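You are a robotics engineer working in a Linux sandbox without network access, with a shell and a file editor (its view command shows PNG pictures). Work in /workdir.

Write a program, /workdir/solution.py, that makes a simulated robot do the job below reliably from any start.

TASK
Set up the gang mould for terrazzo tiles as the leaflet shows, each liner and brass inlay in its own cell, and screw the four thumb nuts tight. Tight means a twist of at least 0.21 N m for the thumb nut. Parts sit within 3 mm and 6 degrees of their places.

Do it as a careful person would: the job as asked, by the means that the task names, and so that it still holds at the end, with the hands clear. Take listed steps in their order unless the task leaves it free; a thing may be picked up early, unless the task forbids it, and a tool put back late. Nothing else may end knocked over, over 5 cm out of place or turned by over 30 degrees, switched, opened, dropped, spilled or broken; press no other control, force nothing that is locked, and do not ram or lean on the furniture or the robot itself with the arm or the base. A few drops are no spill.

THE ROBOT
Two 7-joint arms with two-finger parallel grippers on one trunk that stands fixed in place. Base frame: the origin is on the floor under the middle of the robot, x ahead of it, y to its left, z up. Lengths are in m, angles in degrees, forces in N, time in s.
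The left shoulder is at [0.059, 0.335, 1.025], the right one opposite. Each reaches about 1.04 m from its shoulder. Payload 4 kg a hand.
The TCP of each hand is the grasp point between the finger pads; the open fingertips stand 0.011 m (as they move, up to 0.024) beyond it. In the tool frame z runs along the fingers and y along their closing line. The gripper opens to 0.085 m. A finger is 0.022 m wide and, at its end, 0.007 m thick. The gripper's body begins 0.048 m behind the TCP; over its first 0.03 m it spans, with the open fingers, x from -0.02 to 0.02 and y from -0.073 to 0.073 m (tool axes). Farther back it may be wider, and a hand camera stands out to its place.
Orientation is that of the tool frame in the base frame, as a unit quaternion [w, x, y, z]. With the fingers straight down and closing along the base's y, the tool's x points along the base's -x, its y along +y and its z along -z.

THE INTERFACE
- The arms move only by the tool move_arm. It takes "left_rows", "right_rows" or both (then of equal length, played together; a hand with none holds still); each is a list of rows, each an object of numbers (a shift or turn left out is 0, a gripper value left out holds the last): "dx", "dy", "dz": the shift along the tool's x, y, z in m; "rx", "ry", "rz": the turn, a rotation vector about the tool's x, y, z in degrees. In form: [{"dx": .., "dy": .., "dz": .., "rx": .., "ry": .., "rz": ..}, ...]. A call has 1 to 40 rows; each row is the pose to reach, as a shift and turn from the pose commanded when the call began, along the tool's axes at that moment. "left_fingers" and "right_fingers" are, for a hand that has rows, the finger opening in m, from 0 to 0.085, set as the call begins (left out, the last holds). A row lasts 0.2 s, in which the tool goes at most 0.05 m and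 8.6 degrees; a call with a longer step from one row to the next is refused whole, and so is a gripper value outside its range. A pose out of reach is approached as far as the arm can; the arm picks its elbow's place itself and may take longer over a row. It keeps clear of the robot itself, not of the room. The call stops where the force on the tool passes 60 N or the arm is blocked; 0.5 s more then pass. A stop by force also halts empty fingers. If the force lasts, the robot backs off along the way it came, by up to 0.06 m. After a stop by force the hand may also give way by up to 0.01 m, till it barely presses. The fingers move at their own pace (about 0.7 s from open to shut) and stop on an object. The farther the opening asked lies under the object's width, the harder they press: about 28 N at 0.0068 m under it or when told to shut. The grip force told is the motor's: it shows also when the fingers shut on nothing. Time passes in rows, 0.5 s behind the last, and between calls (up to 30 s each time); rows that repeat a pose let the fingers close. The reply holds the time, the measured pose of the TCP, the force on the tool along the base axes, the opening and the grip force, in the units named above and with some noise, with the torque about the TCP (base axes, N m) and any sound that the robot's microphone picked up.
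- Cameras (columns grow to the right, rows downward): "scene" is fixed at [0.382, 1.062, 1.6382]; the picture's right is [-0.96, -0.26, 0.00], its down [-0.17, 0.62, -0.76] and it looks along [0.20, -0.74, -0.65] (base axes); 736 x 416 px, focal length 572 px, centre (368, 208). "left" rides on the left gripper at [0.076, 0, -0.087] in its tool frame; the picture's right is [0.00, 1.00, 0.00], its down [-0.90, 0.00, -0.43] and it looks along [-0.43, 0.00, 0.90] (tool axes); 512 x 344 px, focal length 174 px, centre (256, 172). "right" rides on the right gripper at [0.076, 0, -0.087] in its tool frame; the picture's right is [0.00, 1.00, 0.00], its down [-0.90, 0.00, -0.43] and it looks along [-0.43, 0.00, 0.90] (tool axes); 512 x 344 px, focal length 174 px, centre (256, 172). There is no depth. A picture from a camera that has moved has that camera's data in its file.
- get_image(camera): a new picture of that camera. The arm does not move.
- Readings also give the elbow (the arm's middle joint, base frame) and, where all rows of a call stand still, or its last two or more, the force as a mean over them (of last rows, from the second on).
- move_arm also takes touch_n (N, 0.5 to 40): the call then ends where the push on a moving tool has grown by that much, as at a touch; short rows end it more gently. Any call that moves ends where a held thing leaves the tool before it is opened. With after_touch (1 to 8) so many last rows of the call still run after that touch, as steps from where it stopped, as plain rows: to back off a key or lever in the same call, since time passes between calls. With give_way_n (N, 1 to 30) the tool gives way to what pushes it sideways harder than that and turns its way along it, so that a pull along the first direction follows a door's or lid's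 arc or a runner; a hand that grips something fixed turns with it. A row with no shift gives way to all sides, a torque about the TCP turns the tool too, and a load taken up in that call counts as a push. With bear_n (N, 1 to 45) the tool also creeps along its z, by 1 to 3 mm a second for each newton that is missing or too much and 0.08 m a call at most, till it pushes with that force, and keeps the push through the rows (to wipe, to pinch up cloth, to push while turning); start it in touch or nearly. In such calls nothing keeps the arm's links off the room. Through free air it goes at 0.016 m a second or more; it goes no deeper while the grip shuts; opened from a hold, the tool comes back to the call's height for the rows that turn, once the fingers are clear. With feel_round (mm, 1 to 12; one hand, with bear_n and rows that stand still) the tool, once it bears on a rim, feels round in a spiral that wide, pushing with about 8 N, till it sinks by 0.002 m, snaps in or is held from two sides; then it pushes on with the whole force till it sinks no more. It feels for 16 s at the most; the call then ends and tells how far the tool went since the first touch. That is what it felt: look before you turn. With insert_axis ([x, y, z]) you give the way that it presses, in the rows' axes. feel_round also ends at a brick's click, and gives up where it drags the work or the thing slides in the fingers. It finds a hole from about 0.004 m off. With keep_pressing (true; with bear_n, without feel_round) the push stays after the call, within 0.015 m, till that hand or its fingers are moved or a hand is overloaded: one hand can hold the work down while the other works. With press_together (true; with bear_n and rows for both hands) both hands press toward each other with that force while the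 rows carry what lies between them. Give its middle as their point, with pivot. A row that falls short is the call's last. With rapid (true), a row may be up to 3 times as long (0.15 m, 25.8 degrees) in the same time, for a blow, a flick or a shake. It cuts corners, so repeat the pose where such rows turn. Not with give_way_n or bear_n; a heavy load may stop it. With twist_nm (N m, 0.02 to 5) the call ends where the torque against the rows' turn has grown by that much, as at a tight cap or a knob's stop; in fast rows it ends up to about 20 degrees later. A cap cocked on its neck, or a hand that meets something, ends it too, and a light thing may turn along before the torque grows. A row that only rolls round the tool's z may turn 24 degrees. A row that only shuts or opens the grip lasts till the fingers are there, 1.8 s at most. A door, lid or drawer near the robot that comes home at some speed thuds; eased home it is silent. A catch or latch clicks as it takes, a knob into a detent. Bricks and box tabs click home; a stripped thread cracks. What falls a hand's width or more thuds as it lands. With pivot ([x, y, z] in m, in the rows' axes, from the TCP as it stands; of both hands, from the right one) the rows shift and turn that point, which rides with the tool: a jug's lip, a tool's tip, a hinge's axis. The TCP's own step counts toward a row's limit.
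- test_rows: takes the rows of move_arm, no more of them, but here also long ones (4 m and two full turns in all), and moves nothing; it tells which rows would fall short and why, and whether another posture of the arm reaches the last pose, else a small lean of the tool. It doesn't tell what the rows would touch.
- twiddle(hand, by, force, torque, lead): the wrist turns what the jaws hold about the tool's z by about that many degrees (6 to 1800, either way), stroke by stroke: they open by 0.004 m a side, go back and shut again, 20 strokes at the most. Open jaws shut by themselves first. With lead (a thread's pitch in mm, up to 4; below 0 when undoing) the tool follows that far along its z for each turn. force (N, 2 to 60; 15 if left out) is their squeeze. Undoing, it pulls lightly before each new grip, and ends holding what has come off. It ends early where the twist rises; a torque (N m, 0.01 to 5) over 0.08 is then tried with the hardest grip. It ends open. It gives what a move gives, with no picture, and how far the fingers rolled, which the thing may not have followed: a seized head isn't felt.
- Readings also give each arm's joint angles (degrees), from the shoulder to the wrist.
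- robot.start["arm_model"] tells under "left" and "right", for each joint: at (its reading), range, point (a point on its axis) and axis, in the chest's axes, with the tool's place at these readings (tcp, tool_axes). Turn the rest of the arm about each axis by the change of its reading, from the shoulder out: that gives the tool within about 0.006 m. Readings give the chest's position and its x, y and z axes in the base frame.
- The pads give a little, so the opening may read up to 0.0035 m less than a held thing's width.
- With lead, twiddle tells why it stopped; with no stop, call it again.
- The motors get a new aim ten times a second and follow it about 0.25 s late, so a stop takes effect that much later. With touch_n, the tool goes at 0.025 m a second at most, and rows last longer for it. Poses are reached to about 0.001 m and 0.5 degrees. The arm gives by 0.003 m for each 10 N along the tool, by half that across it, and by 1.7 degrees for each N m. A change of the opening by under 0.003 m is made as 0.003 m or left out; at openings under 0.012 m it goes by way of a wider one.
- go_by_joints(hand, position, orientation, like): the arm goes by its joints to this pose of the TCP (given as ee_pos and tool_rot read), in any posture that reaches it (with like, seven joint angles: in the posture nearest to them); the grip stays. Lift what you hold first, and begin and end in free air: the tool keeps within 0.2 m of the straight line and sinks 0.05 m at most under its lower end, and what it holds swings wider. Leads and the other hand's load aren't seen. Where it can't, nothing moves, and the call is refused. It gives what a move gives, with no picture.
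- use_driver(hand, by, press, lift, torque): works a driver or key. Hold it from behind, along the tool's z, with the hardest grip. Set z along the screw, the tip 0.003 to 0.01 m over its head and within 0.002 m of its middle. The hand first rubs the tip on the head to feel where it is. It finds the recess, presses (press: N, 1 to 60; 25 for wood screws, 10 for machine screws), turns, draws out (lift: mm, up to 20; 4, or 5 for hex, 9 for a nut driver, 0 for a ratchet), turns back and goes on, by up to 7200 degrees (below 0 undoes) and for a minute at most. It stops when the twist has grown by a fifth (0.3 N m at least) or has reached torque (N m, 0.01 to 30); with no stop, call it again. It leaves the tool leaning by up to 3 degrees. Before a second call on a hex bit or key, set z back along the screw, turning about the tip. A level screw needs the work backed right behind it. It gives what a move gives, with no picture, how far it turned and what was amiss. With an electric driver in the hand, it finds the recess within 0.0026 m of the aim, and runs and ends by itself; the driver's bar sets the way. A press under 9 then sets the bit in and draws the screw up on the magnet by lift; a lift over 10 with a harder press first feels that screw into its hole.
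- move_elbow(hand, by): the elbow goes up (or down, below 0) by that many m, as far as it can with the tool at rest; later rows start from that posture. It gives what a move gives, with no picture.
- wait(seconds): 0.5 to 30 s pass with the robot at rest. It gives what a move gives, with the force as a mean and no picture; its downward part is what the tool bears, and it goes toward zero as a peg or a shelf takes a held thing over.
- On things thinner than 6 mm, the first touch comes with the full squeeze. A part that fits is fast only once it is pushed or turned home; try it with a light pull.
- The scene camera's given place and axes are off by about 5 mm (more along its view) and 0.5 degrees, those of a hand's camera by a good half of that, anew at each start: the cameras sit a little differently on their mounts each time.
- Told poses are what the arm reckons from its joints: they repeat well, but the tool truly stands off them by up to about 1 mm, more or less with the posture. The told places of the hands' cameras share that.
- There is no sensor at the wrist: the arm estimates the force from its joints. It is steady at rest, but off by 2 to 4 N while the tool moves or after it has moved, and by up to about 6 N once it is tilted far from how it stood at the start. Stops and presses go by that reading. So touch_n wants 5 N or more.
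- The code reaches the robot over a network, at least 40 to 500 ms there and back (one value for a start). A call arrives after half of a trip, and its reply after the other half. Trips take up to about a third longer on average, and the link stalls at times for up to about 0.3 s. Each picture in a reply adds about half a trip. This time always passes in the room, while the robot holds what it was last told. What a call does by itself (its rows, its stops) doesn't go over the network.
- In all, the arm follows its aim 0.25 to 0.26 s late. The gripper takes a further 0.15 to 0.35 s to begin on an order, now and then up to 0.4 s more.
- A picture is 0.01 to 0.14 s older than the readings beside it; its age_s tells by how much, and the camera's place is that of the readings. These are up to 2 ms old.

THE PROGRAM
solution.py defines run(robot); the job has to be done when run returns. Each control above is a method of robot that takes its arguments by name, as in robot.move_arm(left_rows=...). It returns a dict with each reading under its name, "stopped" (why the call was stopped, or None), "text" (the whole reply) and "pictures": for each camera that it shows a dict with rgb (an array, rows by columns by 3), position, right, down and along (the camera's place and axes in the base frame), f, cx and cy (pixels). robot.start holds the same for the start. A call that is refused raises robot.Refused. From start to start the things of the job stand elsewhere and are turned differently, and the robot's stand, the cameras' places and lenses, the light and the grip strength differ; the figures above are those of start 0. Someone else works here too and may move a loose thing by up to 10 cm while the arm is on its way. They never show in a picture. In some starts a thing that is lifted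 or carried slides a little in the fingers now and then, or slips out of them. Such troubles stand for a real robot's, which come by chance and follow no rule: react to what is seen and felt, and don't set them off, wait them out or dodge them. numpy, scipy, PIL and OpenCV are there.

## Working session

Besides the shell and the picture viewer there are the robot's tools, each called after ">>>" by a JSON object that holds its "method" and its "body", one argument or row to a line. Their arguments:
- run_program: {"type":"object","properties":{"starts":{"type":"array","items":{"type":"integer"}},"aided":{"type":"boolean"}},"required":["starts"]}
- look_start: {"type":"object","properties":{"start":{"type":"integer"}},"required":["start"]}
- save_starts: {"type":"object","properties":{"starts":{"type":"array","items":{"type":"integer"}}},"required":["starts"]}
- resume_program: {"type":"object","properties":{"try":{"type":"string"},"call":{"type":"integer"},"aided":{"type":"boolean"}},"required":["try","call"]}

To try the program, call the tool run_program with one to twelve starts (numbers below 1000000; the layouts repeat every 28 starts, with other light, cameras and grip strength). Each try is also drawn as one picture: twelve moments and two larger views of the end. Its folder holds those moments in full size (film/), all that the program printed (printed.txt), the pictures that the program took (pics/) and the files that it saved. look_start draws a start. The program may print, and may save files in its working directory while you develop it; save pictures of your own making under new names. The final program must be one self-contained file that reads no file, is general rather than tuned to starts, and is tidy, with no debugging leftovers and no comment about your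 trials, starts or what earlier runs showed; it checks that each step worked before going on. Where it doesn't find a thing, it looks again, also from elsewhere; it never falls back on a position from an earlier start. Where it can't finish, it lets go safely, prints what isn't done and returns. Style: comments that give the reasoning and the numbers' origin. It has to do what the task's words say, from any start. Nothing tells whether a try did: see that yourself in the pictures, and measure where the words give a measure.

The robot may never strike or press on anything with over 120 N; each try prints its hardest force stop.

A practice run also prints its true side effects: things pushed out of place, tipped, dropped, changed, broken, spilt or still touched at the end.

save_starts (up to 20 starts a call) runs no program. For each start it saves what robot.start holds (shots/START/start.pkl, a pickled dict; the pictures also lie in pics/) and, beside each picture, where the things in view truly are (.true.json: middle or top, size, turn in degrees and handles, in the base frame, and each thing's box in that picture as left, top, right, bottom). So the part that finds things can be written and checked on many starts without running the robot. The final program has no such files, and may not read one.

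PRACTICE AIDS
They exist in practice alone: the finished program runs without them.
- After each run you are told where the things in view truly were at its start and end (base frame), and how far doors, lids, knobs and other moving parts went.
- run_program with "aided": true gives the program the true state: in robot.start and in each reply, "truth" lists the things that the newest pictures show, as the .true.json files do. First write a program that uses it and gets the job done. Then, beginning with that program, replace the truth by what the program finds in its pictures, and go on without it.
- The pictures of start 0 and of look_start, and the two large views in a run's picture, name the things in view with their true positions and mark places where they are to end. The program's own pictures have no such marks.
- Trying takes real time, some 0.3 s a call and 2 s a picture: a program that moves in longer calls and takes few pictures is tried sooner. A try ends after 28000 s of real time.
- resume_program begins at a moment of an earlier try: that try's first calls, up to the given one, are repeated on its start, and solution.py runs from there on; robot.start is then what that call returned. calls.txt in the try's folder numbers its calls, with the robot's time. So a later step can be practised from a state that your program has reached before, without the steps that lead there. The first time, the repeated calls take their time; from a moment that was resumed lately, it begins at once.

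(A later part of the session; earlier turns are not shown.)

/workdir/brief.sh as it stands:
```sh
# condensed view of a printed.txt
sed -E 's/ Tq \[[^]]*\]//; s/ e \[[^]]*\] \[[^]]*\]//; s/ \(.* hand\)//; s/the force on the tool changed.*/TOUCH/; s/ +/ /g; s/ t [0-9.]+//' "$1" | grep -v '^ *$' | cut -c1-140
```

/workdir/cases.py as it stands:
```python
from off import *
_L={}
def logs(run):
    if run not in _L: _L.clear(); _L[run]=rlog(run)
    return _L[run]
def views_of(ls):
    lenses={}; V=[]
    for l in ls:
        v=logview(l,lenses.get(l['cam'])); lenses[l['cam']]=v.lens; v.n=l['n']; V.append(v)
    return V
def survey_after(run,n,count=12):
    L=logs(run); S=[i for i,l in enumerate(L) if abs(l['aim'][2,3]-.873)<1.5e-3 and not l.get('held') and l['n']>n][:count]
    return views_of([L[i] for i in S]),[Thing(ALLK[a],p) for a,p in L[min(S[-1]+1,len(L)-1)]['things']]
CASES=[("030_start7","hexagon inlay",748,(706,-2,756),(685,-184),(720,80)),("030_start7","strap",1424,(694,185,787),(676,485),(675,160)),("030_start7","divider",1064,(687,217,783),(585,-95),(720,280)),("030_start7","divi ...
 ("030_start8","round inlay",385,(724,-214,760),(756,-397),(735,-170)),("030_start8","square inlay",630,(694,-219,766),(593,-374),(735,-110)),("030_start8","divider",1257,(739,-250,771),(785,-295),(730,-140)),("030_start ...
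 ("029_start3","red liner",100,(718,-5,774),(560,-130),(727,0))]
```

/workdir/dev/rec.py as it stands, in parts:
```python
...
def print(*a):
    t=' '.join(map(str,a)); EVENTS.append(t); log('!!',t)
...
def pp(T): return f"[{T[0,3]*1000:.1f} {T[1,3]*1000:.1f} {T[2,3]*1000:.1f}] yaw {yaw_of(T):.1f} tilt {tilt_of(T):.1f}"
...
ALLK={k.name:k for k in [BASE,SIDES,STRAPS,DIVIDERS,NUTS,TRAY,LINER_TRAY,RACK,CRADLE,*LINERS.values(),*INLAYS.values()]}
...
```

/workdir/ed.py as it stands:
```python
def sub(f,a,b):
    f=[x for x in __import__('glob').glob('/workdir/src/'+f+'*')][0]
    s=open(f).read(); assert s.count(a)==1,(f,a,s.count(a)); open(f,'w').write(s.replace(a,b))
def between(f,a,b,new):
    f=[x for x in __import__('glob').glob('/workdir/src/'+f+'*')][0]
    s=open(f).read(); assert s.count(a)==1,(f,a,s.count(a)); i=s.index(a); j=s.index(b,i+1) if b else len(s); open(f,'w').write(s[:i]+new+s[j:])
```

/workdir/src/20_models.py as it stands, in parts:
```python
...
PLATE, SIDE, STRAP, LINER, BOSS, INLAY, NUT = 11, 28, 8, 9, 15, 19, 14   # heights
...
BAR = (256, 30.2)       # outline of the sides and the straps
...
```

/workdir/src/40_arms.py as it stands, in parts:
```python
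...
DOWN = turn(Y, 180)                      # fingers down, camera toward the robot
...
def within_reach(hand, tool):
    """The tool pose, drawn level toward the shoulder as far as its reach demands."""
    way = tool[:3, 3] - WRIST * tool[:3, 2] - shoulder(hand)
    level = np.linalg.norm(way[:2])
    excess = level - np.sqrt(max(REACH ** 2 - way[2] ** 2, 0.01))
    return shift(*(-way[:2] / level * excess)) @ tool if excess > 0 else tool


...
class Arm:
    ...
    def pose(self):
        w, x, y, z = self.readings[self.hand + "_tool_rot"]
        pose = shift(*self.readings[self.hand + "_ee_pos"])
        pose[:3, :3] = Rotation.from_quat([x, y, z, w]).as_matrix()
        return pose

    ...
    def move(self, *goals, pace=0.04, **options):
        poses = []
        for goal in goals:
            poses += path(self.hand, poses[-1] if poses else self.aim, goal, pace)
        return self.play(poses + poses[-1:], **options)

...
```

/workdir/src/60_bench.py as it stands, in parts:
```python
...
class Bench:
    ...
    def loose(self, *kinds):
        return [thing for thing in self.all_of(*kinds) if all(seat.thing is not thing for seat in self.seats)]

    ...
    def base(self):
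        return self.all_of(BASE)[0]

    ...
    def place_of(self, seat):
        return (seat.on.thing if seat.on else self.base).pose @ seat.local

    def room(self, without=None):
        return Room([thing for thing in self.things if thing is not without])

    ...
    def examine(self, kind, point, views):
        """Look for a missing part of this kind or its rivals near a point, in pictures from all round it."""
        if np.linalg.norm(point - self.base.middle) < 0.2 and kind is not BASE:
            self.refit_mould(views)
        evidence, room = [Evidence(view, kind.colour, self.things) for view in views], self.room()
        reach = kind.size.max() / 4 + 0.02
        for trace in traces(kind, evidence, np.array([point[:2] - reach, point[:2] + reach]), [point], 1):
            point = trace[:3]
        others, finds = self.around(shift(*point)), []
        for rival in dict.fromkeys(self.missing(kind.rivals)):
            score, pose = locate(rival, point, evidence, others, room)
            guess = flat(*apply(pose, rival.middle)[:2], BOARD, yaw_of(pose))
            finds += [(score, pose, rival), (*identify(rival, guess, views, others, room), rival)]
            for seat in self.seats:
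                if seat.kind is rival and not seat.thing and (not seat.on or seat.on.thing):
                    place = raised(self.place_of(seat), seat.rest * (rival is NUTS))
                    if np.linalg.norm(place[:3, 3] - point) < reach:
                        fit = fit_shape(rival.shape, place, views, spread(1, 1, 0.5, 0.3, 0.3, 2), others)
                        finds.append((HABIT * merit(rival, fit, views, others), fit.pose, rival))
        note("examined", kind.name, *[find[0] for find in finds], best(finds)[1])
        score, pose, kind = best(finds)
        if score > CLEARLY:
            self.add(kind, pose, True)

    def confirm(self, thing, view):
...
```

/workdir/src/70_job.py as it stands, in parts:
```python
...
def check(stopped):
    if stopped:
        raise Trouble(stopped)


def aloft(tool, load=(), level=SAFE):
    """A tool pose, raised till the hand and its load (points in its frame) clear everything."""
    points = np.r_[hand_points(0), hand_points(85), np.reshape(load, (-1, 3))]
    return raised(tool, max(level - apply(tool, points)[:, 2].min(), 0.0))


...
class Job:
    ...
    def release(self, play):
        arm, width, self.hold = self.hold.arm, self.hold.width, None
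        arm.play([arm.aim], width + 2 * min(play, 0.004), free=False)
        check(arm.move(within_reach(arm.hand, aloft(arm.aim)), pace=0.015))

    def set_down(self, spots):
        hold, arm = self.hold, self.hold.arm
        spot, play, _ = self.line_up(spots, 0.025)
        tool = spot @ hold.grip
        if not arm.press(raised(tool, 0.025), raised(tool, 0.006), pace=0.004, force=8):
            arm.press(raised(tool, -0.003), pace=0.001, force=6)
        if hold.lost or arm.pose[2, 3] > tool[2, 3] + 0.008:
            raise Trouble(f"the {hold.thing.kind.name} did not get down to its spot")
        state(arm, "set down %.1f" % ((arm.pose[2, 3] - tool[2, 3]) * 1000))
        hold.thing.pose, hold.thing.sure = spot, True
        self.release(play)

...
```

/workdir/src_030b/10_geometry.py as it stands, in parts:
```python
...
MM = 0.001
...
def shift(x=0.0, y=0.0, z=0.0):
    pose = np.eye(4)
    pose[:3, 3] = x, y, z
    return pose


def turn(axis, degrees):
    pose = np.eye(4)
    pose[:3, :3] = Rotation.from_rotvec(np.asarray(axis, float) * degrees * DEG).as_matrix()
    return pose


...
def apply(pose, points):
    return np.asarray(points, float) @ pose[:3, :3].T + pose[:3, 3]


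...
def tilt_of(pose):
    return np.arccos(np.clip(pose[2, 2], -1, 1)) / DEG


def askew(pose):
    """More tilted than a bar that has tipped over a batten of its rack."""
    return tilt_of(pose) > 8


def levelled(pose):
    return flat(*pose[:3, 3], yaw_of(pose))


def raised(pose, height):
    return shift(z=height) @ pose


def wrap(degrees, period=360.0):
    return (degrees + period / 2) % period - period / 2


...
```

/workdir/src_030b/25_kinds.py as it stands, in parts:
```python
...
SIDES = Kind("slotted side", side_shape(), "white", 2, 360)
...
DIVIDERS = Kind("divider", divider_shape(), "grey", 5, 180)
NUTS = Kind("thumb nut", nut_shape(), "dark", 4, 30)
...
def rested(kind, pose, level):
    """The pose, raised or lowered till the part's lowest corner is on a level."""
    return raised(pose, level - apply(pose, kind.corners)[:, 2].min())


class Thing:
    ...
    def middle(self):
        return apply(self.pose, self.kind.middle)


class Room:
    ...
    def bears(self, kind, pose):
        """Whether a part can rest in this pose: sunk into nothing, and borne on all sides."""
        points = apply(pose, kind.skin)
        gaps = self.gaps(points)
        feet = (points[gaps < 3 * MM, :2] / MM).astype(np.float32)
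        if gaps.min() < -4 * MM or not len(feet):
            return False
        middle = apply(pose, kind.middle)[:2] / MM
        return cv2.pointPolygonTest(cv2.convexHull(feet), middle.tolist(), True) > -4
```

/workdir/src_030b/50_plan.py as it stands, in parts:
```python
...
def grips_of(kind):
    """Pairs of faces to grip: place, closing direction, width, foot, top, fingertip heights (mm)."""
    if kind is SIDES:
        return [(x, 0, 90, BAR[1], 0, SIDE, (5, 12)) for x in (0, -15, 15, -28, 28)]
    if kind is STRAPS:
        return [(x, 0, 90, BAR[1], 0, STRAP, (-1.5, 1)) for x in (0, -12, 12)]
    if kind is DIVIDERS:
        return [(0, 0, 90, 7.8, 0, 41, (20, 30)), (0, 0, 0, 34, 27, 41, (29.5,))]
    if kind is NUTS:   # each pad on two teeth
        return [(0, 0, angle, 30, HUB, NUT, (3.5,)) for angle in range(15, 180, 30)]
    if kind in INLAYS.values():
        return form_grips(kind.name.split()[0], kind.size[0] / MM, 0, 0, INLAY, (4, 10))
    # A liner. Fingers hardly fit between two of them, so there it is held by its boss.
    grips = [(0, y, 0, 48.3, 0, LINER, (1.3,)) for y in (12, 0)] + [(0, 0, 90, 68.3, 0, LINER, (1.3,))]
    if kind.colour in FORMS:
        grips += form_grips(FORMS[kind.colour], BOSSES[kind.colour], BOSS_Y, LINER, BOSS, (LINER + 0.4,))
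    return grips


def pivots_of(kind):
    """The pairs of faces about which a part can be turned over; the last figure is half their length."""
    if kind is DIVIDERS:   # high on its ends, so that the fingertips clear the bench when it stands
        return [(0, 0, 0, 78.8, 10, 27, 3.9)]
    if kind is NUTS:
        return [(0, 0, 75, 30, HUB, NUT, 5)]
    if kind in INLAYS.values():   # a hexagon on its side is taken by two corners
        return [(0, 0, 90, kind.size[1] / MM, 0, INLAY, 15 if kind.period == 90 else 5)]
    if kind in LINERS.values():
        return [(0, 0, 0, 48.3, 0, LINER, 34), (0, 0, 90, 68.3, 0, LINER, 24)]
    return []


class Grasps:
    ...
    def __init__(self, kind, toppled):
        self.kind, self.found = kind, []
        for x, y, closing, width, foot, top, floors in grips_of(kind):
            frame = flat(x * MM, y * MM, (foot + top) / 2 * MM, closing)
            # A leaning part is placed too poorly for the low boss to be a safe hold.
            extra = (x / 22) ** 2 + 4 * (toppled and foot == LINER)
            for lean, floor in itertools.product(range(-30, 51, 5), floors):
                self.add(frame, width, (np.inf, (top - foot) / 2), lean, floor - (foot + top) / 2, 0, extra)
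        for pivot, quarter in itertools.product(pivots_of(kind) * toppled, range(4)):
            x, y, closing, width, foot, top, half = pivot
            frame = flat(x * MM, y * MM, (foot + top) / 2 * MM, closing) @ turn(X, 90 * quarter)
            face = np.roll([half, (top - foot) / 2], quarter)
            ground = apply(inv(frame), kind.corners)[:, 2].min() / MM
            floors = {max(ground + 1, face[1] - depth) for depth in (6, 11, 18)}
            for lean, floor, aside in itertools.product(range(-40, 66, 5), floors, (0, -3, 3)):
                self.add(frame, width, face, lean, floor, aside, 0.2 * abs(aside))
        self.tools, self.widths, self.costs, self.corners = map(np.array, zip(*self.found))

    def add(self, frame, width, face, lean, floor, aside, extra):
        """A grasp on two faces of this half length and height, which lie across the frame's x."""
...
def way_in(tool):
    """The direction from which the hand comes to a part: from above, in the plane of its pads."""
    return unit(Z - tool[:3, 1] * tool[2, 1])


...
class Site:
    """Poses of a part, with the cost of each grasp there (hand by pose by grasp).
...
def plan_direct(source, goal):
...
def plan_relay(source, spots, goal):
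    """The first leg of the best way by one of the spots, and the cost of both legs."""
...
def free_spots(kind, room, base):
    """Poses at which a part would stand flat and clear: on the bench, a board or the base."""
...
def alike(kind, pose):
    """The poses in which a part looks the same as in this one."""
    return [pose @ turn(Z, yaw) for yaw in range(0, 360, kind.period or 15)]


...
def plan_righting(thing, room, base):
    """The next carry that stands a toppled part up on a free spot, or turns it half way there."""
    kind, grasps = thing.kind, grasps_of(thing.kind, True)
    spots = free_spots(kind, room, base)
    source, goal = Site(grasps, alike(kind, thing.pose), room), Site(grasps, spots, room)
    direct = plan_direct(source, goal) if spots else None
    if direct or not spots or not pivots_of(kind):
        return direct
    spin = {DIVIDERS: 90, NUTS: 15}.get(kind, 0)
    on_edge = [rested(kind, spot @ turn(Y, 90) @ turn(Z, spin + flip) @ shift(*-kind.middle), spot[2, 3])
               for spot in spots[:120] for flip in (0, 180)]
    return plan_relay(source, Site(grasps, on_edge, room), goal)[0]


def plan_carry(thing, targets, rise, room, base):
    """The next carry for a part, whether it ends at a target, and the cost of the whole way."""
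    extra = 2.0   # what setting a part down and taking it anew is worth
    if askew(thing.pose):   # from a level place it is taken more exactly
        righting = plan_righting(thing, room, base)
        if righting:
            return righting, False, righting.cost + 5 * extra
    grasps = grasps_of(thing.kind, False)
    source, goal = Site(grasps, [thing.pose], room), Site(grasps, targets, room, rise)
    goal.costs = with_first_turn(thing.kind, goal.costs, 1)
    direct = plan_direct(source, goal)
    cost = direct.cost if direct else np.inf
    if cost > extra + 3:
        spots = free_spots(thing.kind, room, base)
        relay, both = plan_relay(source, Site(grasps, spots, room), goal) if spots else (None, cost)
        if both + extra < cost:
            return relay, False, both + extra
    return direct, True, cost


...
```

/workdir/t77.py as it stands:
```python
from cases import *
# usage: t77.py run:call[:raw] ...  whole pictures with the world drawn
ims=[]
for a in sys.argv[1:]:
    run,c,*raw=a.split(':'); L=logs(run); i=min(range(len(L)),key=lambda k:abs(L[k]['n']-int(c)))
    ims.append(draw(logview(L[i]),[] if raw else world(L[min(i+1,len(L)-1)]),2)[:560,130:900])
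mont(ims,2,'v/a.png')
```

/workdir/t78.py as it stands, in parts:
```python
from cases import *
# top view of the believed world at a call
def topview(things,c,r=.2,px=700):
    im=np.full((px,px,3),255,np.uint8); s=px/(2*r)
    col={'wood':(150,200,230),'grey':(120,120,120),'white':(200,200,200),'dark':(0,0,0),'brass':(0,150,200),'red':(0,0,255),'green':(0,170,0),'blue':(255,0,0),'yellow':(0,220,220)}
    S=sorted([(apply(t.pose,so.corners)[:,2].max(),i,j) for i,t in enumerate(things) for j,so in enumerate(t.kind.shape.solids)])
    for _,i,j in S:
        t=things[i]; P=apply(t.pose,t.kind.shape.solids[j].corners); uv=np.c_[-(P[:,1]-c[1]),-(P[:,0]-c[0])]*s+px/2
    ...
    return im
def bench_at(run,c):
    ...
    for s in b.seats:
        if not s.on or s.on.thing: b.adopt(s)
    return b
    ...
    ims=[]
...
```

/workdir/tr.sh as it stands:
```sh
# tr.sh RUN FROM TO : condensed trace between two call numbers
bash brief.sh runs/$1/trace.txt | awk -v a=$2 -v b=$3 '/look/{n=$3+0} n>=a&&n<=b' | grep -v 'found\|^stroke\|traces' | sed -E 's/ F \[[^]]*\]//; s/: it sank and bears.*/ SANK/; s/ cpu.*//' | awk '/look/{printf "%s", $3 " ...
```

```bash
cd /workdir && cp -r src src_032b && cat > p8.py <<'EOF'
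from ed import *
sub('25','''        return cv2.pointPolygonTest(cv2.convexHull(feet), middle.tolist(), True) > -4
''','''        return cv2.pointPolygonTest(cv2.convexHull(feet), middle.tolist(), True) > -4

    def lay(self, kind, pose):
        """The pose, raised or lowered by up to 3 mm onto what bears the part's lowest points."""
        points = apply(pose, kind.skin)
        gaps = self.gaps(points[points[:, 2] < points[:, 2].min() + 0.3 * MM])
        gaps = gaps[np.abs(gaps) < 3 * MM]
        return raised(pose, -np.median(gaps)) if len(gaps) else pose
''')
sub('60','''            self.add(kind, pose, True)
''','''            self.add(kind, room.lay(kind, pose), True)
''')
sub('50','''    grips = [(0, y, 0, 48.3, 0, LINER, (1.3,)) for y in (12, 0)] + [(0, 0, 90, 68.3, 0, LINER, (1.3,))]
''','''    grips = [(0, y, 0, 48.3, 0, LINER, (1.3, 3.5)) for y in (12, 0, -12)]
    grips += [(x, 0, 90, 68.3, 0, LINER, (1.3, 3.5)) for x in (0, -11, 11)]
''')
sub('50','''    if kind is DIVIDERS:   # high on its ends''','''    if kind is SIDES:   # by its top and foot, which serves only to roll it over
        return [(x, 0, None, SIDE, 0, BAR[1], 50) for x in (0, -15, 15, -28, 28)]
    if kind is DIVIDERS:   # high on its ends''') if 0 else None
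sub('50','''        for pivot, quarter in itertools.product(pivots_of(kind) * toppled, range(4)):''','''        for x, roll in itertools.product((0, -15, 15, -28, 28), (-90, 90) * (toppled and kind is SIDES)):
            # A side on its back or front is taken by its top and foot, and only by their upper part.
            frame = shift(x * MM, 0, SIDE / 2 * MM) @ turn(X, roll) @ turn(Z, 90)
            for lean in range(-20, 31, 10):
                self.add(frame, SIDE, (np.inf, BAR[1] / 2), lean, 2, 0, (x / 22) ** 2)
        for pivot, quarter in itertools.product(pivots_of(kind) * toppled, range(4)):''')
between('50','''    if direct or not spots or not pivots_of(kind):''','''

def plan_carry''','''    if direct or not spots:
        return direct
    if kind is SIDES:   # no hand spans its length: it is left on an edge, past the balance, to sink upright
        tipped = [rested(kind, spot @ turn(X, roll), spot[2, 3]) for spot in spots for roll in (-33, 33)]
        return plan_direct(source, Site(grasps, tipped, room))
    spin = {DIVIDERS: 90, NUTS: 15}.get(kind, 0)
    on_edge = [rested(kind, spot @ turn(Y, 90) @ turn(Z, spin + flip) @ shift(*-kind.middle), spot[2, 3])
               for spot in spots[:120] for flip in (0, 180)]
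    return plan_relay(source, Site(grasps, on_edge, room), goal)[0]
''')
sub('70','''        check(arm.move(within_reach(arm.hand, aloft(arm.aim)), pace=0.015))

    def set_down''','''        free = shift(*way_in(arm.aim) * 0.028) @ arm.aim
        check(arm.move(free, within_reach(arm.hand, aloft(free)), pace=0.015))

    def set_down''')
sub('70','''        hold.thing.pose, hold.thing.sure = spot, True
''','''        hold.thing.pose, hold.thing.sure = spot, abs(wrap(tilt_of(spot), 90)) < 1   # else it will tip
''')
EOF
cat ed.py; python3 p8.py; sed -n '/^def plan_righting/,/^def plan_landing/p' src/50_plan.py; bash tr.sh 032_start48 60 140 | head -40
```

```text
def sub(f,a,b):
    f=[x for x in __import__('glob').glob('/workdir/src/'+f+'*')][0]
    s=open(f).read(); assert s.count(a)==1,(f,a,s.count(a)); open(f,'w').write(s.replace(a,b))
def between(f,a,b,new):
    f=[x for x in __import__('glob').glob('/workdir/src/'+f+'*')][0]
    s=open(f).read(); assert s.count(a)==1,(f,a,s.count(a)); i=s.index(a); j=s.index(b,i+1) if b else len(s); open(f,'w').write(s[:i]+new+s[j:])
def plan_righting(thing, room, base):
    """The next carry that stands a toppled part up on a free spot, or turns it half way there."""
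    kind, grasps = thing.kind, grasps_of(thing.kind, True)
    spots = free_spots(kind, room, base)
    source, goal = Site(grasps, alike(kind, thing.pose), room), Site(grasps, spots, room)
    direct = plan_direct(source, goal) if spots else None
    if direct or not spots:
        return direct
    if kind is SIDES:   # no hand spans its length: it is left on an edge, past the balance, to sink upright
        tipped = [rested(kind, spot @ turn(X, roll), spot[2, 3]) for spot in spots for roll in (-33, 33)]
        return plan_direct(source, Site(grasps, tipped, room))
    spin = {DIVIDERS: 90, NUTS: 15}.get(kind, 0)
    on_edge = [rested(kind, spot @ turn(Y, 90) @ turn(Z, spin + flip) @ shift(*-kind.middle), spot[2, 3])
               for spot in spots[:120] for flip in (0, 180)]
    return plan_relay(source, Site(grasps, on_edge, room), goal)[0]


def plan_carry(thing, targets, rise, room, base):
    """The next carry for a part, whether it ends at a target, and the cost of the whole way."""
    extra = 2.0   # what setting a part down and taking it anew is worth
    if askew(thing.pose):   # from a level place it is taken more exactly
        righting = plan_righting(thing, room, base)
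        if righting:
            return righting, False, righting.cost + 5 * extra
    grasps = grasps_of(thing.kind, False)
    source, goal = Site(grasps, [thing.pose], room), Site(grasps, targets, room, rise)
    goal.costs = with_first_turn(thing.kind, goal.costs, 1)
    direct = plan_direct(source, goal)
    cost = direct.cost if direct else np.inf
    if cost > extra + 3:
        spots = free_spots(thing.kind, room, base)
        relay, both = plan_relay(source, Site(grasps, spots, room), goal) if spots else (None, cost)
        if both + extra < cost:
            return relay, False, both + extra
    return direct, True, cost


def plan_landing(kind, hand, start, grip, width, targets, rise, room):
61 63 65 67 69 71 76 78 80 82 84 86  gone base 0.17
89 93 95  mould 0.52 0.52 3678 [ 0.12 0.08 -0.17 -0.01 -0.01 -0.11]
 examined slotted side 0.51 0.34 0.01 0.02 [749.9 95.6 766.2] yaw -85.3 tilt 90.0
98 100 102 104 106 108 111 113 115 117 119 121  plan slotted side, plain side left True 0.46 -0.0 30.2 6.0 0.0 0.0
124  confirm slotted side 0.79 0.69 [ 0.09 -0.04 0. 0. 0. -0.04]
gripped 30.2 l [658.9 332.9 792.8] w 30.0 32.8 
128  held 0.76 0.76 0.64 [ 0.92 -0.11 0.11 -0.01 0.07 -0.08]
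133  held 0.78 0.78 0.65 [-0.17 0.08 -0.03 -0. 0.01 0.02]
 mould 0.53 0.53 471 [ 0.11 -0.31 -0.02 -0. 0. 0.06]
down 36.5 l [684.6 67.1 823. ] w 30.0 33.1 3: TOUCH
felt 0.1 [0.4 0.7] l [684.7 67.6 786.6] w 30.0 32.3 3 SANK
140  mould 0.57 0.57 1535 [-0.01 0.66 -0.09 -0.06 -0. -0.13]
 seated slotted side, plain side 0.63 0.77 712 [ 0.13 0.22 0.96 -0.13 -0.61 -0.05]
== checkpoint 1 call 140
```

```bash
cd /workdir && cat > t84.py <<'EOF'
from t78 import *
import time
for a in sys.argv[1:]:
    run,c,name=a.split(':'); b=bench_at(run,c); k=ALLK[name.replace('_',' ')]
    for t in b.loose(k):
        print(name,pp(t.pose)); room=b.room(t); t.pose=room.lay(k,t.pose); print(' laid',pp(t.pose))
        seat=next(s for s in b.seats if s.kind is k and not s.thing)
        for leg in range(4):
            t0=time.time(); c,direct,cost=plan_carry(t,alike(k,raised(b.place_of(seat),seat.rest)),seat.entry+.005,room,b.base.pose)
            if not c: print('  NONE',round(time.time()-t0,1),len(free_spots(k,room,b.base.pose))); break
            print('  ',c.hand,direct,round(cost,1),'w',round(c.width*1000,1),'play',c.play,pp(c.origin@c.grip@DOWN),'->',pp(c.target@c.grip@DOWN),'|',pp(c.target),round(time.time()-t0,1))
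            if direct: break
            t.pose=c.target
            if k is SIDES and askew(t.pose): t.pose=levelled(t.pose); t.pose[2,3]=apply(c.target,k.corners)[:,2].min()
EOF
python3 t84.py 032_start48:100:slotted_side 032_start43:330:green_liner 032_start51:200:green_liner; bash tr.sh 032_start43 100 330 | cut -c1-200 | tail -22
```

```text
slotted_side [659.01 332.77 757.00] yaw -4.74 tilt 0.00
 laid [659.01 332.77 757.00] yaw -4.74 tilt 0.00
  NONE 8.1 24
slotted_side [749.89 95.62 766.18] yaw -85.28 tilt 90.00
 laid [749.89 95.62 766.10] yaw -85.28 tilt 90.00
   left False 12.1 w 28.0 play 0.006 [736.96 82.07 793.54] yaw -85.28 tilt 10.00 -> [698.68 80.87 785.91] yaw 98.46 tilt 57.56 | [714.71 69.26 759.22] yaw 93.02 tilt 33.00 8.3
   left True 2.6 w 30.2 play 0.006 [714.41 74.89 782.05] yaw 93.02 tilt 30.00 -> [784.31 78.58 782.05] yaw 93.02 tilt 30.00 | [784.61 72.95 751.00] yaw 93.02 tilt 0.00 0.0
green_liner [597.84 -57.28 748.23] yaw -88.16 tilt 0.00
 laid [597.84 -57.28 749.00] yaw -88.16 tilt 0.00
   left True 2.6 w 48.3 play 0.006 [584.84 -57.70 772.64] yaw -178.16 tilt 5.00 -> [728.69 39.20 774.64] yaw -176.73 tilt 5.00 | [741.68 39.94 751.00] yaw -86.73 tilt 0.00 0.7
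green_liner [612.79 14.76 749.00] yaw -154.02 tilt 0.00
 laid [612.79 14.76 749.00] yaw -154.02 tilt 0.00
   left True 3.9 w 48.3 play 0.006 [607.00 26.64 776.08] yaw 115.98 tilt 15.00 -> [699.90 117.88 778.08] yaw -176.27 tilt 15.00 | [713.09 118.74 751.00] yaw -86.27 tilt 0.00 0.3
207  held 0.47 0.4 0.31 [ 0.56 0.16 -0.86 0.01 0.59 -0.03]
 mould 0.56 0.56 2692 [ 0.32 -0.16 -0.45 -0.04 0.04 0.01]
down 27.1 l [731.3 97.2 813. ] w 24.8 38.2 9: TOUCH
felt -0.8 [-1. 0.7] l [729.4 98. 785.1] w 24.8 37.8 3 SANK
213  mould 0.58 0.58 2779 [-0.19 0.07 -0.3 -0.03 0.02 -0.01]
 seated blue liner 0.49 0.66 256 [-0.45 0.92 0.52 0.64 0.43 -0.25]
== checkpoint 4 call 213
 plan yellow liner right True 1.67 10.0 48.3 4.0 0.0 0.0
216  confirm yellow liner 0.6 0.52 [-1.21 0.07 0. 0. 0. -0.37]
gripped 48.3 r [622.3 152.5 774.3] w 48.3 37.7 
220  held 0.48 0.48 0.36 [ 0.63 -0.15 -0.13 0.15 0.13 -0.23]
225  held 0.51 0.51 0.35 [ 0.37 0.17 -0.58 -0.03 0.66 0.1 ]
 mould 0.57 0.57 3170 [-0.01 -0.36 -0.11 -0.03 -0.03 0.12]
down 26.6 r [744.1 -18.3 803.1] w 48.3 37.8 8: TOUCH
felt -0.3 [-0.5 -0. ] r [743.6 -18. 776.2] w 48.3 37.5 
231  mould 0.56 0.56 3525 [-0.22 0.08 0.02 -0.04 -0.06 0.04]
 seated yellow liner 0.49 0.68 313 [-0.35 0.89 0.64 -0.14 0.42 -0.63]
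== checkpoint 5 call 231
236 238 240 242 244 246 249 251 253 255 257 259  mould 0.56 0.56 0.56 0.56 0.56 4464 [ 0.01 -0.46 0.42 0.03 -0.01 -0.09]
262 264 266 268 270 272 275 277 279 281 283 285  mould 0.55 0.55 0.55 0.55 0.55 7157 [ 0.36 0.75 0.62 0.04 -0. 0.05]
288 290 292 294 296 298 301 303 305 307 309 311  mould 0.55 0.55 0.55 0.54 0.54 7149 [-0.11 -0.16 0.66 0.04 -0. -0.02]
314 316 318 320 322 324 327 329 
```

```bash
cd /workdir && bash tr.sh 032_start43 30 160 | cut -c1-200 | tail -32; grep -n '^!!' -B14 runs/032_start46/trace.txt | sed -n '30,62p' | cut -c1-190
```

```text
67  held 0.66 0.66 0.53 [ 0.58 0.03 -0.86 0.02 0.18 -0.01]
set down -0.8 l [720.1 69.3 780.9] w 30.1 37.5 
 plan slotted side, pin side left True 3.07 35.0 30.2 6.0 0.0 0.0
74  confirm slotted side 0.74 0.6 [ 0.61 -0.91 0. 0. 0. 0.15]
gripped 30.2 l [720.8 74.9 782. ] w 30.1 38.0 
78  held 0.68 0.68 0.55 [ 0.53 -0.05 -0.14 -0.08 -0.18 0.2 ]
83  held 0.71 0.71 0.52 [-0.49 0.05 -1.05 -0.02 0.14 -0.02]
 mould 0.56 0.56 463 [-0.67 0.13 -0.09 0.01 0.01 -0.06]
down 33.9 l [789.7 78.8 816.6] w 30.1 37.7 6: TOUCH
felt -0.8 [-0.6 -0.9] l [789.3 78. 781.9] w 30.1 38.2 3 SANK
90  mould 0.65 0.65 1062 [ 0.17 0.32 -0.01 0. 0.01 -0.13]
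 seated slotted side, pin side 0.71 0.8 481 [-0.29 -0.07 1.04 -0.13 -0.82 -0.03]
== checkpoint 1 call 90
 plan slotted side, plain side left True 0.38 -0.0 30.2 6.0 0.0 0.0
94  confirm slotted side 0.76 0.66 [-0.41 -0.11 0. 0. 0. 0.01]
gripped 30.2 l [700.9 322.3 785.3] w 30.1 37.6 
98  held 0.83 0.82 0.53 [ 0.64 -0.1 0.01 0.01 -0.02 0.06]
103  held 0.84 0.84 0.58 [-0.07 0.04 -0.14 -0. -0.11 0. ]
 mould 0.66 0.66 1193 [ 0.18 -0.07 -0.07 -0.01 0.01 -0.1 ]
down 29.4 l [690.2 65.3 808.9] w 30.1 37.6 7: TOUCH
felt -0.3 [-1.4 0.7] l [689.2 66.3 779.2] w 30.1 38.1 3 SANK
110  mould 0.66 0.66 2365 [-0.32 -0.14 0.06 0.01 0.01 -0.02]
 seated slotted side, plain side 0.65 0.78 706 [-0.15 -0.08 -0.09 0. -0.3 0.03]
== checkpoint 2 call 110
 plan green liner left True 1.12 10.0 48.3 6.0 0.0 0.0
112  confirm green liner 0.53 0.47 [ 0.92 0.57 0. 0. 0. -0.23]
!! 294 s: the hand did not get to the green liner
119 121 123 125 127 129 132 134 136 138 140 142  mould 0.62 0.62 0.62 0.62 0.62 3327 [ 0.55 -0.91 0.22 -0. 0.01 -0.11]
 gone green liner 0.13
144 148 150  mould 0.57 0.57 4447 [-0.05 -0.4 -0.16 0.03 0.01 0.1 ]
 examined green liner 0.43 0.43 [597.7 -57.3 748.2] yaw -88.1 tilt 0.0
155 157 159 
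203-  held 0.62 0.62 0.62 0.57 [-0.94  0.03  2.05  0.01 -0.24  0.02]
204:!! 625 s: stopped in row 4 (left hand): the held thing left the tool; the commanded pose is now the measured one
--
282-  [look r 385 ]
283-  held 0.39 0.32 0.31 [ 0.4  -0.13  1.99 -0.03 -0.31  0.16]
284-  mould 0.47 0.47 3431 [-0.1  -0.49 -0.45  0.    0.02 -0.1 ]
285-down 6.8 r [724.   74.7 812.3] e [ 0.8  0.5 -0. ] [ 0.22 -0.21  0.31] F [-0.7 -0.7  2. ] Tq [0.17, -0.07, 0.0] w 8.0 24.3 t 901.5  12 (right hand): the force on the tool changed by as mu
286-felt 6.5 [-1.8 -1.4] r [721.4  72.8 812. ] e [0. 0. 0.] [0. 0. 0.] F [-1.2 -0.4  8.2] Tq [0.19, 0.2, 0.06] w 8.0 24.9 t 909.7  3 (right hand): it sank and bears again, or is held fro 
287-felt 5.8 [1.3 1.3] r [724.5  75.5 811.3] e [0. 0. 0.] [0. 0. 0.] F [-0.9  0.7  8.5] Tq [0.08, 0.08, -0.12] w 8.0 24.5 t 917.3  3 (right hand): it sank and bears again, or is held fro 
288-felt 5.1 [ 1.5 -0. ] r [724.7  74.2 810.6] e [0. 0. 0.] [0. 0. 0.] F [-1.6 -1.2  9. ] Tq [0.21, 0.15, -0.15] w 8.0 24.5 t 934.7  
289-  [look r 396 ]
290-  held 0.47 0.39 0.38 0.28 [ 0.1  -0.09  0.71 -0.02 -0.58  0.11]
291-  mould 0.48 0.48 3527 [-0.15  0.73 -0.29  0.01 -0.01  0.26]
292-down 6.1 r [724.7  74.4 810.8] e [ 0.8  0.1 -0. ] [ 0.14 -0.11  0.03] F [-1.3 -1.8  2.5] Tq [0.31, 0.01, 0.07] w 8.0 25.1 t 953.2  13 (right hand): the force on the tool changed by as mu
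293-felt 5.4 [-2.9 -1.8] r [721.   72.5 810.1] e [0. 0. 0.] [0. 0. 0.] F [-0.3 -0.6  8.2] Tq [0.06, 0.03, -0.02] w 8.0 24.6 t 969.1  3 (right hand): it sank and bears again, or is held fro 
294-felt 5.1 [0.  0.8] r [723.9  75.1 809.8] e [0. 0. 0.] [0. 0. 0.] F [-0.7 -0.5  8.6] Tq [0.28, 0.0, 0.04] w 8.0 24.9 t 976.5  3 (right hand): it sank and bears again, or is held fro 
295-felt 4.9 [-3.3 -0.2] r [720.6  74.1 809.6] e [0. 0. 0.] [0. 0. 0.] F [-0.  -1.7  7.8] Tq [0.22, 0.07, 0.08] w 8.0 24.6 t 983.5  3 (right hand): it sank and bears again, or is held fro 
296:!! 990 s: the divider 3 does not go in
--
390-  mould 0.51 0.51 2801 [ 0.25  0.69 -0.14 -0.02  0.03  0.1 ]
391-down 19.5 l [679.5  75.2 813.2] e [-0.7 -0.1 -0. ] [ 0.15 -0.01  0.2 ] F [-2.1 -1.6 -2.2] Tq [0.19, -0.08, 0.02] w 30.0 24.7 t 1292.8  7 (left hand): the force on the tool changed by as 
392-felt 8.6 [-2.1  1.3] l [678.1  76.6 802.3] e [0. 0. 0.] [0. 0. 0.] F [-2.  -1.1  6.2] Tq [0.18, -0.16, -0.02] w 30.0 24.9 t 1300.4  3 (left hand): it sank and bears again, or is held fro
393-felt 8.2 [-2.   0.3] l [678.2  75.6 801.9] e [0. 0. 0.] [0. 0. 0.] F [-1.  -0.1  6.2] Tq [0.12, -0.18, 0.06] w 30.0 24.7 t 1317.8  
394-felt 8.1 [-2.5  0.5] l [677.7  75.8 801.8] e [0. 0. 0.] [0. 0. 0.] F [-0.   1.2  6.5] Tq [-0.07, -0.11, 0.05] w 30.0 24.8 t 1328.6  3 (left hand): it sank and bears again, or is held fro
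395-  [look l 554 ]
396-  held 0.64 0.59 0.59 0.27 [ 0.27  0.02  0.92  0.   -3.19 -0.06]
397-  [look l 556 ]
398-  held 0.73 0.73 0.25 [ 0.16  0.03  0.26 -0.   -0.59 -0.  ]
399-  mould 0.53 0.53 2843 [ 0.38 -0.19 -0.09 -0.02  0.02  0.27]
400-down 12.5 l [679.1  76.3 804.8] e [-1.   0.8 -0. ] [0.11 0.13 0.02] F [-0.8 -1.9 -2.4] Tq [0.22, 0.11, 0.01] w 30.0 24.8 t 1343.2  11 (left hand): the force on the tool changed by as muc
401-felt 9.7 [-2.7  2.1] l [677.4  77.6 802. ] e [0. 0. 0.] [0. 0. 0.] F [-2.4 -1.   4.2] Tq [0.11, 0.19, -0.09] w 30.0 25.2 t 1354.3  3 (left hand): it sank and bears again, or is held from
402-felt 9.5 [-1.2  1. ] l [678.9  76.5 801.8] e [0. 0. 0.] [0. 0. 0.] F [ 0.2 -1.1  5.1] Tq [0.01, -0.01, -0.08] w 30.0 25.2 t 1361.7  3 (left hand): it sank and bears again, or is held fro
403-felt 9.6 [-1.6  2.3] l [678.5  77.8 801.9] e [0. 0. 0.] [0. 0. 0.] F [-1.3 -2.2  4.8] Tq [0.27, -0.28, -0.01] w 30.0 24.5 t 1374.4  3 (left hand): it sank and bears again, or is held fro
```

```bash
cd /workdir && sed -n '270,330p' runs/032_start46/trace.txt | cut -c1-150 | grep -v '\[look' ; sed -n '380,440p' runs/032_start46/trace.txt | cut -c1-150 | grep -v '\[look'; python3 t77.py 032_start46:385:r 032_start46:396:r 032_start46:556:r 032_start46:566:r
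```

```text
  mould 0.56 0.56 3364 [ 0.04  0.3   0.14 -0.    0.01 -0.14]
down 0.4 l [727.4 137.4 806.8] e [0.5 0.2 3.4] [-0.13 -0.19  0.14] F [-1.5 -0.1  6.1] Tq [0.2, -0.18, -0.01] w 34.0 25.4 t 861.5  
  mould 0.55 0.55 3743 [ 0.1  -0.05  0.03  0.    0.02  0.05]
  seated divider 2 0.42 0.57 182 [ 0.36  0.57  0.76  1.09  0.19 -0.2 ]
== checkpoint 11 call 371 t 864.9 cpu 124
  plan divider 3 right True 1.44 20.0 7.8 6.0 0.0 0.0
  confirm divider 0.42 0.37 [0.5  0.01 0.   0.   0.   0.08]
gripped 7.8 r [ 734.9 -199.8  805.8] e [ 0.2 -0.2  0.1] [ 0.01 -0.1  -0.27] F [ 0.6 -1.4  0.6] Tq [0.09, 0.19, 0.03] w 8.0 24.6 t 882.1  
  held 0.32 0.32 0.19 [ 0.33  0.34 -0.03  0.07  0.01 -0.25]
  held 0.39 0.32 0.31 [ 0.4  -0.13  1.99 -0.03 -0.31  0.16]
  mould 0.47 0.47 3431 [-0.1  -0.49 -0.45  0.    0.02 -0.1 ]
down 6.8 r [724.   74.7 812.3] e [ 0.8  0.5 -0. ] [ 0.22 -0.21  0.31] F [-0.7 -0.7  2. ] Tq [0.17, -0.07, 0.0] w 8.0 24.3 t 901.5  12 (right hand): th
felt 6.5 [-1.8 -1.4] r [721.4  72.8 812. ] e [0. 0. 0.] [0. 0. 0.] F [-1.2 -0.4  8.2] Tq [0.19, 0.2, 0.06] w 8.0 24.9 t 909.7  3 (right hand): it sank
felt 5.8 [1.3 1.3] r [724.5  75.5 811.3] e [0. 0. 0.] [0. 0. 0.] F [-0.9  0.7  8.5] Tq [0.08, 0.08, -0.12] w 8.0 24.5 t 917.3  3 (right hand): it sank
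felt 5.1 [ 1.5 -0. ] r [724.7  74.2 810.6] e [0. 0. 0.] [0. 0. 0.] F [-1.6 -1.2  9. ] Tq [0.21, 0.15, -0.15] w 8.0 24.5 t 934.7  
  held 0.47 0.39 0.38 0.28 [ 0.1  -0.09  0.71 -0.02 -0.58  0.11]
  mould 0.48 0.48 3527 [-0.15  0.73 -0.29  0.01 -0.01  0.26]
down 6.1 r [724.7  74.4 810.8] e [ 0.8  0.1 -0. ] [ 0.14 -0.11  0.03] F [-1.3 -1.8  2.5] Tq [0.31, 0.01, 0.07] w 8.0 25.1 t 953.2  13 (right hand): th
felt 5.4 [-2.9 -1.8] r [721.   72.5 810.1] e [0. 0. 0.] [0. 0. 0.] F [-0.3 -0.6  8.2] Tq [0.06, 0.03, -0.02] w 8.0 24.6 t 969.1  3 (right hand): it sa
felt 5.1 [0.  0.8] r [723.9  75.1 809.8] e [0. 0. 0.] [0. 0. 0.] F [-0.7 -0.5  8.6] Tq [0.28, 0.0, 0.04] w 8.0 24.9 t 976.5  3 (right hand): it sank a
felt 4.9 [-3.3 -0.2] r [720.6  74.1 809.6] e [0. 0. 0.] [0. 0. 0.] F [-0.  -1.7  7.8] Tq [0.22, 0.07, 0.08] w 8.0 24.6 t 983.5  3 (right hand): it san
!! 990 s: the divider 3 does not go in
  held 0.41 0.36 0.43 0.31 [-2.07  0.17 -0.52  0.01 -0.46 -0.11]
set down 5.6 r [601.  111.9 808.8] e [0.4 1.  0. ] [-0.01 -0.35  0.02] F [-2.1 -0.3  2.8] Tq [0.15, -0.14, 0.03] w 8.0 25.0 t 1007.3  9 (right hand): 
  mould 0.54 0.54 0.54 0.54 0.54 9035 [ 0.24 -0.5   0.58  0.04 -0.03  0.01]
  plan divider 3 left True 0.7 5.0 7.8 6.0 0.0 0.0
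  confirm divider 0.55 0.48 [-0.42 -0.45  0.    0.    0.    0.01]
gripped 7.8 l [605.5 110.2 804.9] e [ 0.1 -0.1  0.5] [-0.04 -0.12  0.  ] F [ 0.  -1.9 -0.3] Tq [0.24, 0.02, 0.0] w 8.0 25.1 t 1072.3  
  held 0.56 0.56 0.37 [-0.32 -0.04 -0.   -0.01 -0.03  0.06]
  held 0.5 0.51 0.31 [ 0.11  0.08 -0.15  0.02 -0.23 -0.07]
  mould 0.54 0.54 3597 [-0.08 -0.14 -0.05 -0.03 -0.01 -0.06]
down 0.3 l [727.   73.8 806.9] e [ 0.7 -0.3  3.3] [ 0.14  0.26 -0.  ] F [-0.2 -1.5  4.8] Tq [0.35, 0.19, -0.01] w 8.0 24.8 t 1090.0  
  mould 0.55 0.55 3955 [ 0.08 -0.07 -0.16 -0.02 -0.02 -0.01]
  seated divider 3 0.46 0.61 192 [ 0.82  0.28  0.99 -0.    0.08 -0.26]
== checkpoint 12 call 459 t 1094.1 cpu 137
  plan divider 4 right True 1.07 10.0 7.8 6.0 0.0 0.0
  confirm divider 0.46 0.4 [-0.91  0.45  0.    0.    0.    0.15]
gripped 7.8 r [ 684.8 -193.3  805.3] e [ 0.  -0.2  0.3] [ 0.02 -0.1  -0.07] F [-1.2 -0.7  1. ] Tq [0.13, -0.15, 0.06] w 8.0 25.5 t 1109.8  
  confirm strap 0.52 0.45 [-0.23 -0.65  0.    0.    0.   -0.09]
gripped 30.2 l [683.1 378.7 779.9] e [ 0.1  0.  -0.1] [ 0.    0.13 -0.13] F [-0.9 -1.8  0.3] Tq [0.24, -0.16, 0.02] w 30.0 24.8 t 1274.4  
  held 0.67 0.67 0.41 [-0.43  0.03  0.14 -0.01  0.16  0.12]
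  held 0.54 0.5 0.33 [ 0.17  0.47  3.69 -0.01 -1.25  0.13]
  held 0.61 0.63 0.26 [-0.02  0.53  3.72 -0.05 -0.58  0.06]
  held 0.75 0.77 0.26 [ 0.19  0.1   0.62 -0.02 -0.16  0.01]
  mould 0.51 0.51 2801 [ 0.25  0.69 -0.14 -0.02  0.03  0.1 ]
down 19.5 l [679.5  75.2 813.2] e [-0.7 -0.1 -0. ] [ 0.15 -0.01  0.2 ] F [-2.1 -1.6 -2.2] Tq [0.19, -0.08, 0.02] w 30.0 24.7 t 1292.8  7 (left hand): 
felt 8.6 [-2.1  1.3] l [678.1  76.6 802.3] e [0. 0. 0.] [0. 0. 0.] F [-2.  -1.1  6.2] Tq [0.18, -0.16, -0.02] w 30.0 24.9 t 1300.4  3 (left hand): it 
felt 8.2 [-2.   0.3] l [678.2  75.6 801.9] e [0. 0. 0.] [0. 0. 0.] F [-1.  -0.1  6.2] Tq [0.12, -0.18, 0.06] w 30.0 24.7 t 1317.8  
felt 8.1 [-2.5  0.5] l [677.7  75.8 801.8] e [0. 0. 0.] [0. 0. 0.] F [-0.   1.2  6.5] Tq [-0.07, -0.11, 0.05] w 30.0 24.8 t 1328.6  3 (left hand): it 
  held 0.64 0.59 0.59 0.27 [ 0.27  0.02  0.92  0.   -3.19 -0.06]
  held 0.73 0.73 0.25 [ 0.16  0.03  0.26 -0.   -0.59 -0.  ]
  mould 0.53 0.53 2843 [ 0.38 -0.19 -0.09 -0.02  0.02  0.27]
down 12.5 l [679.1  76.3 804.8] e [-1.   0.8 -0. ] [0.11 0.13 0.02] F [-0.8 -1.9 -2.4] Tq [0.22, 0.11, 0.01] w 30.0 24.8 t 1343.2  11 (left hand): the
felt 9.7 [-2.7  2.1] l [677.4  77.6 802. ] e [0. 0. 0.] [0. 0. 0.] F [-2.4 -1.   4.2] Tq [0.11, 0.19, -0.09] w 30.0 25.2 t 1354.3  3 (left hand): it s
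felt 9.5 [-1.2  1. ] l [678.9  76.5 801.8] e [0. 0. 0.] [0. 0. 0.] F [ 0.2 -1.1  5.1] Tq [0.01, -0.01, -0.08] w 30.0 25.2 t 1361.7  3 (left hand): it 
felt 9.6 [-1.6  2.3] l [678.5  77.8 801.9] e [0. 0. 0.] [0. 0. 0.] F [-1.3 -2.2  4.8] Tq [0.27, -0.28, -0.01] w 30.0 24.5 t 1374.4  3 (left hand): it 
!! 1379 s: the strap, plain side does not go in
  held 0.4 0.3 0.31 0.1 [-0.06 -0.13 -0.64  0.03 -2.43 -0.41]
  held 0.49 0.48 0.14 [ 0.36 -0.02 -0.59  0.01  0.07  0.02]
  mould 0.53 0.53 0.53 0.51 0.53 9958 [-0.07 -0.65  0.39 -0.03 -0.   -0.04]
  found strap [685.9 379.9 757.0] yaw -0.0 tilt 0.0
  examined strap 0.28 0.27 [731.6 379.6 759.0] yaw -0.1 tilt 0.0
  found strap [731.6 379.6 759.0] yaw -0.1 tilt 0.0
  plan strap, plain side left True 0.82 5.0 30.2 6.0 0.0 0.0
  confirm strap 0.38 0.16 [-45.8   -0.03   0.    -0.     0.    -0.08]
  plan strap, plain side left True 0.79 5.0 30.2 6.0 0.0 0.0
  confirm strap 0.48 0.47 [ 0.06 -0.21 -0.    0.   -0.    0.07]
gripped 30.2 l [683.9 379.2 782.3] e [-0.2 -0.1  0.3] [-0.07 -0.04 -0.11] F [-0.9 -1.7  0.7] Tq [0.17, 0.07, 0.01] w 30.0 24.9 t 1512.4  
  held 0.52 0.52 0.38 [ 0.33  0.09 -0.28  0.01 -0.19  0.19]
  held 0.81 0.81 0.43 [ 0.08 -0.2  -0.09 -0.    0.31  0.12]
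  mould 0.5 0.5 3379 [0.65 0.04 0.18 0.01 0.04 0.09]
down 2.1 l [679.4  70.5 804.3] e [ 0.9 -0.3 -0. ] [-0.07  0.08  0.12] F [-0.3 -0.2  2.4] Tq [0.17, 0.05, 0.15] w 30.0 24.9 t 1529.8  7 (left hand): th
```

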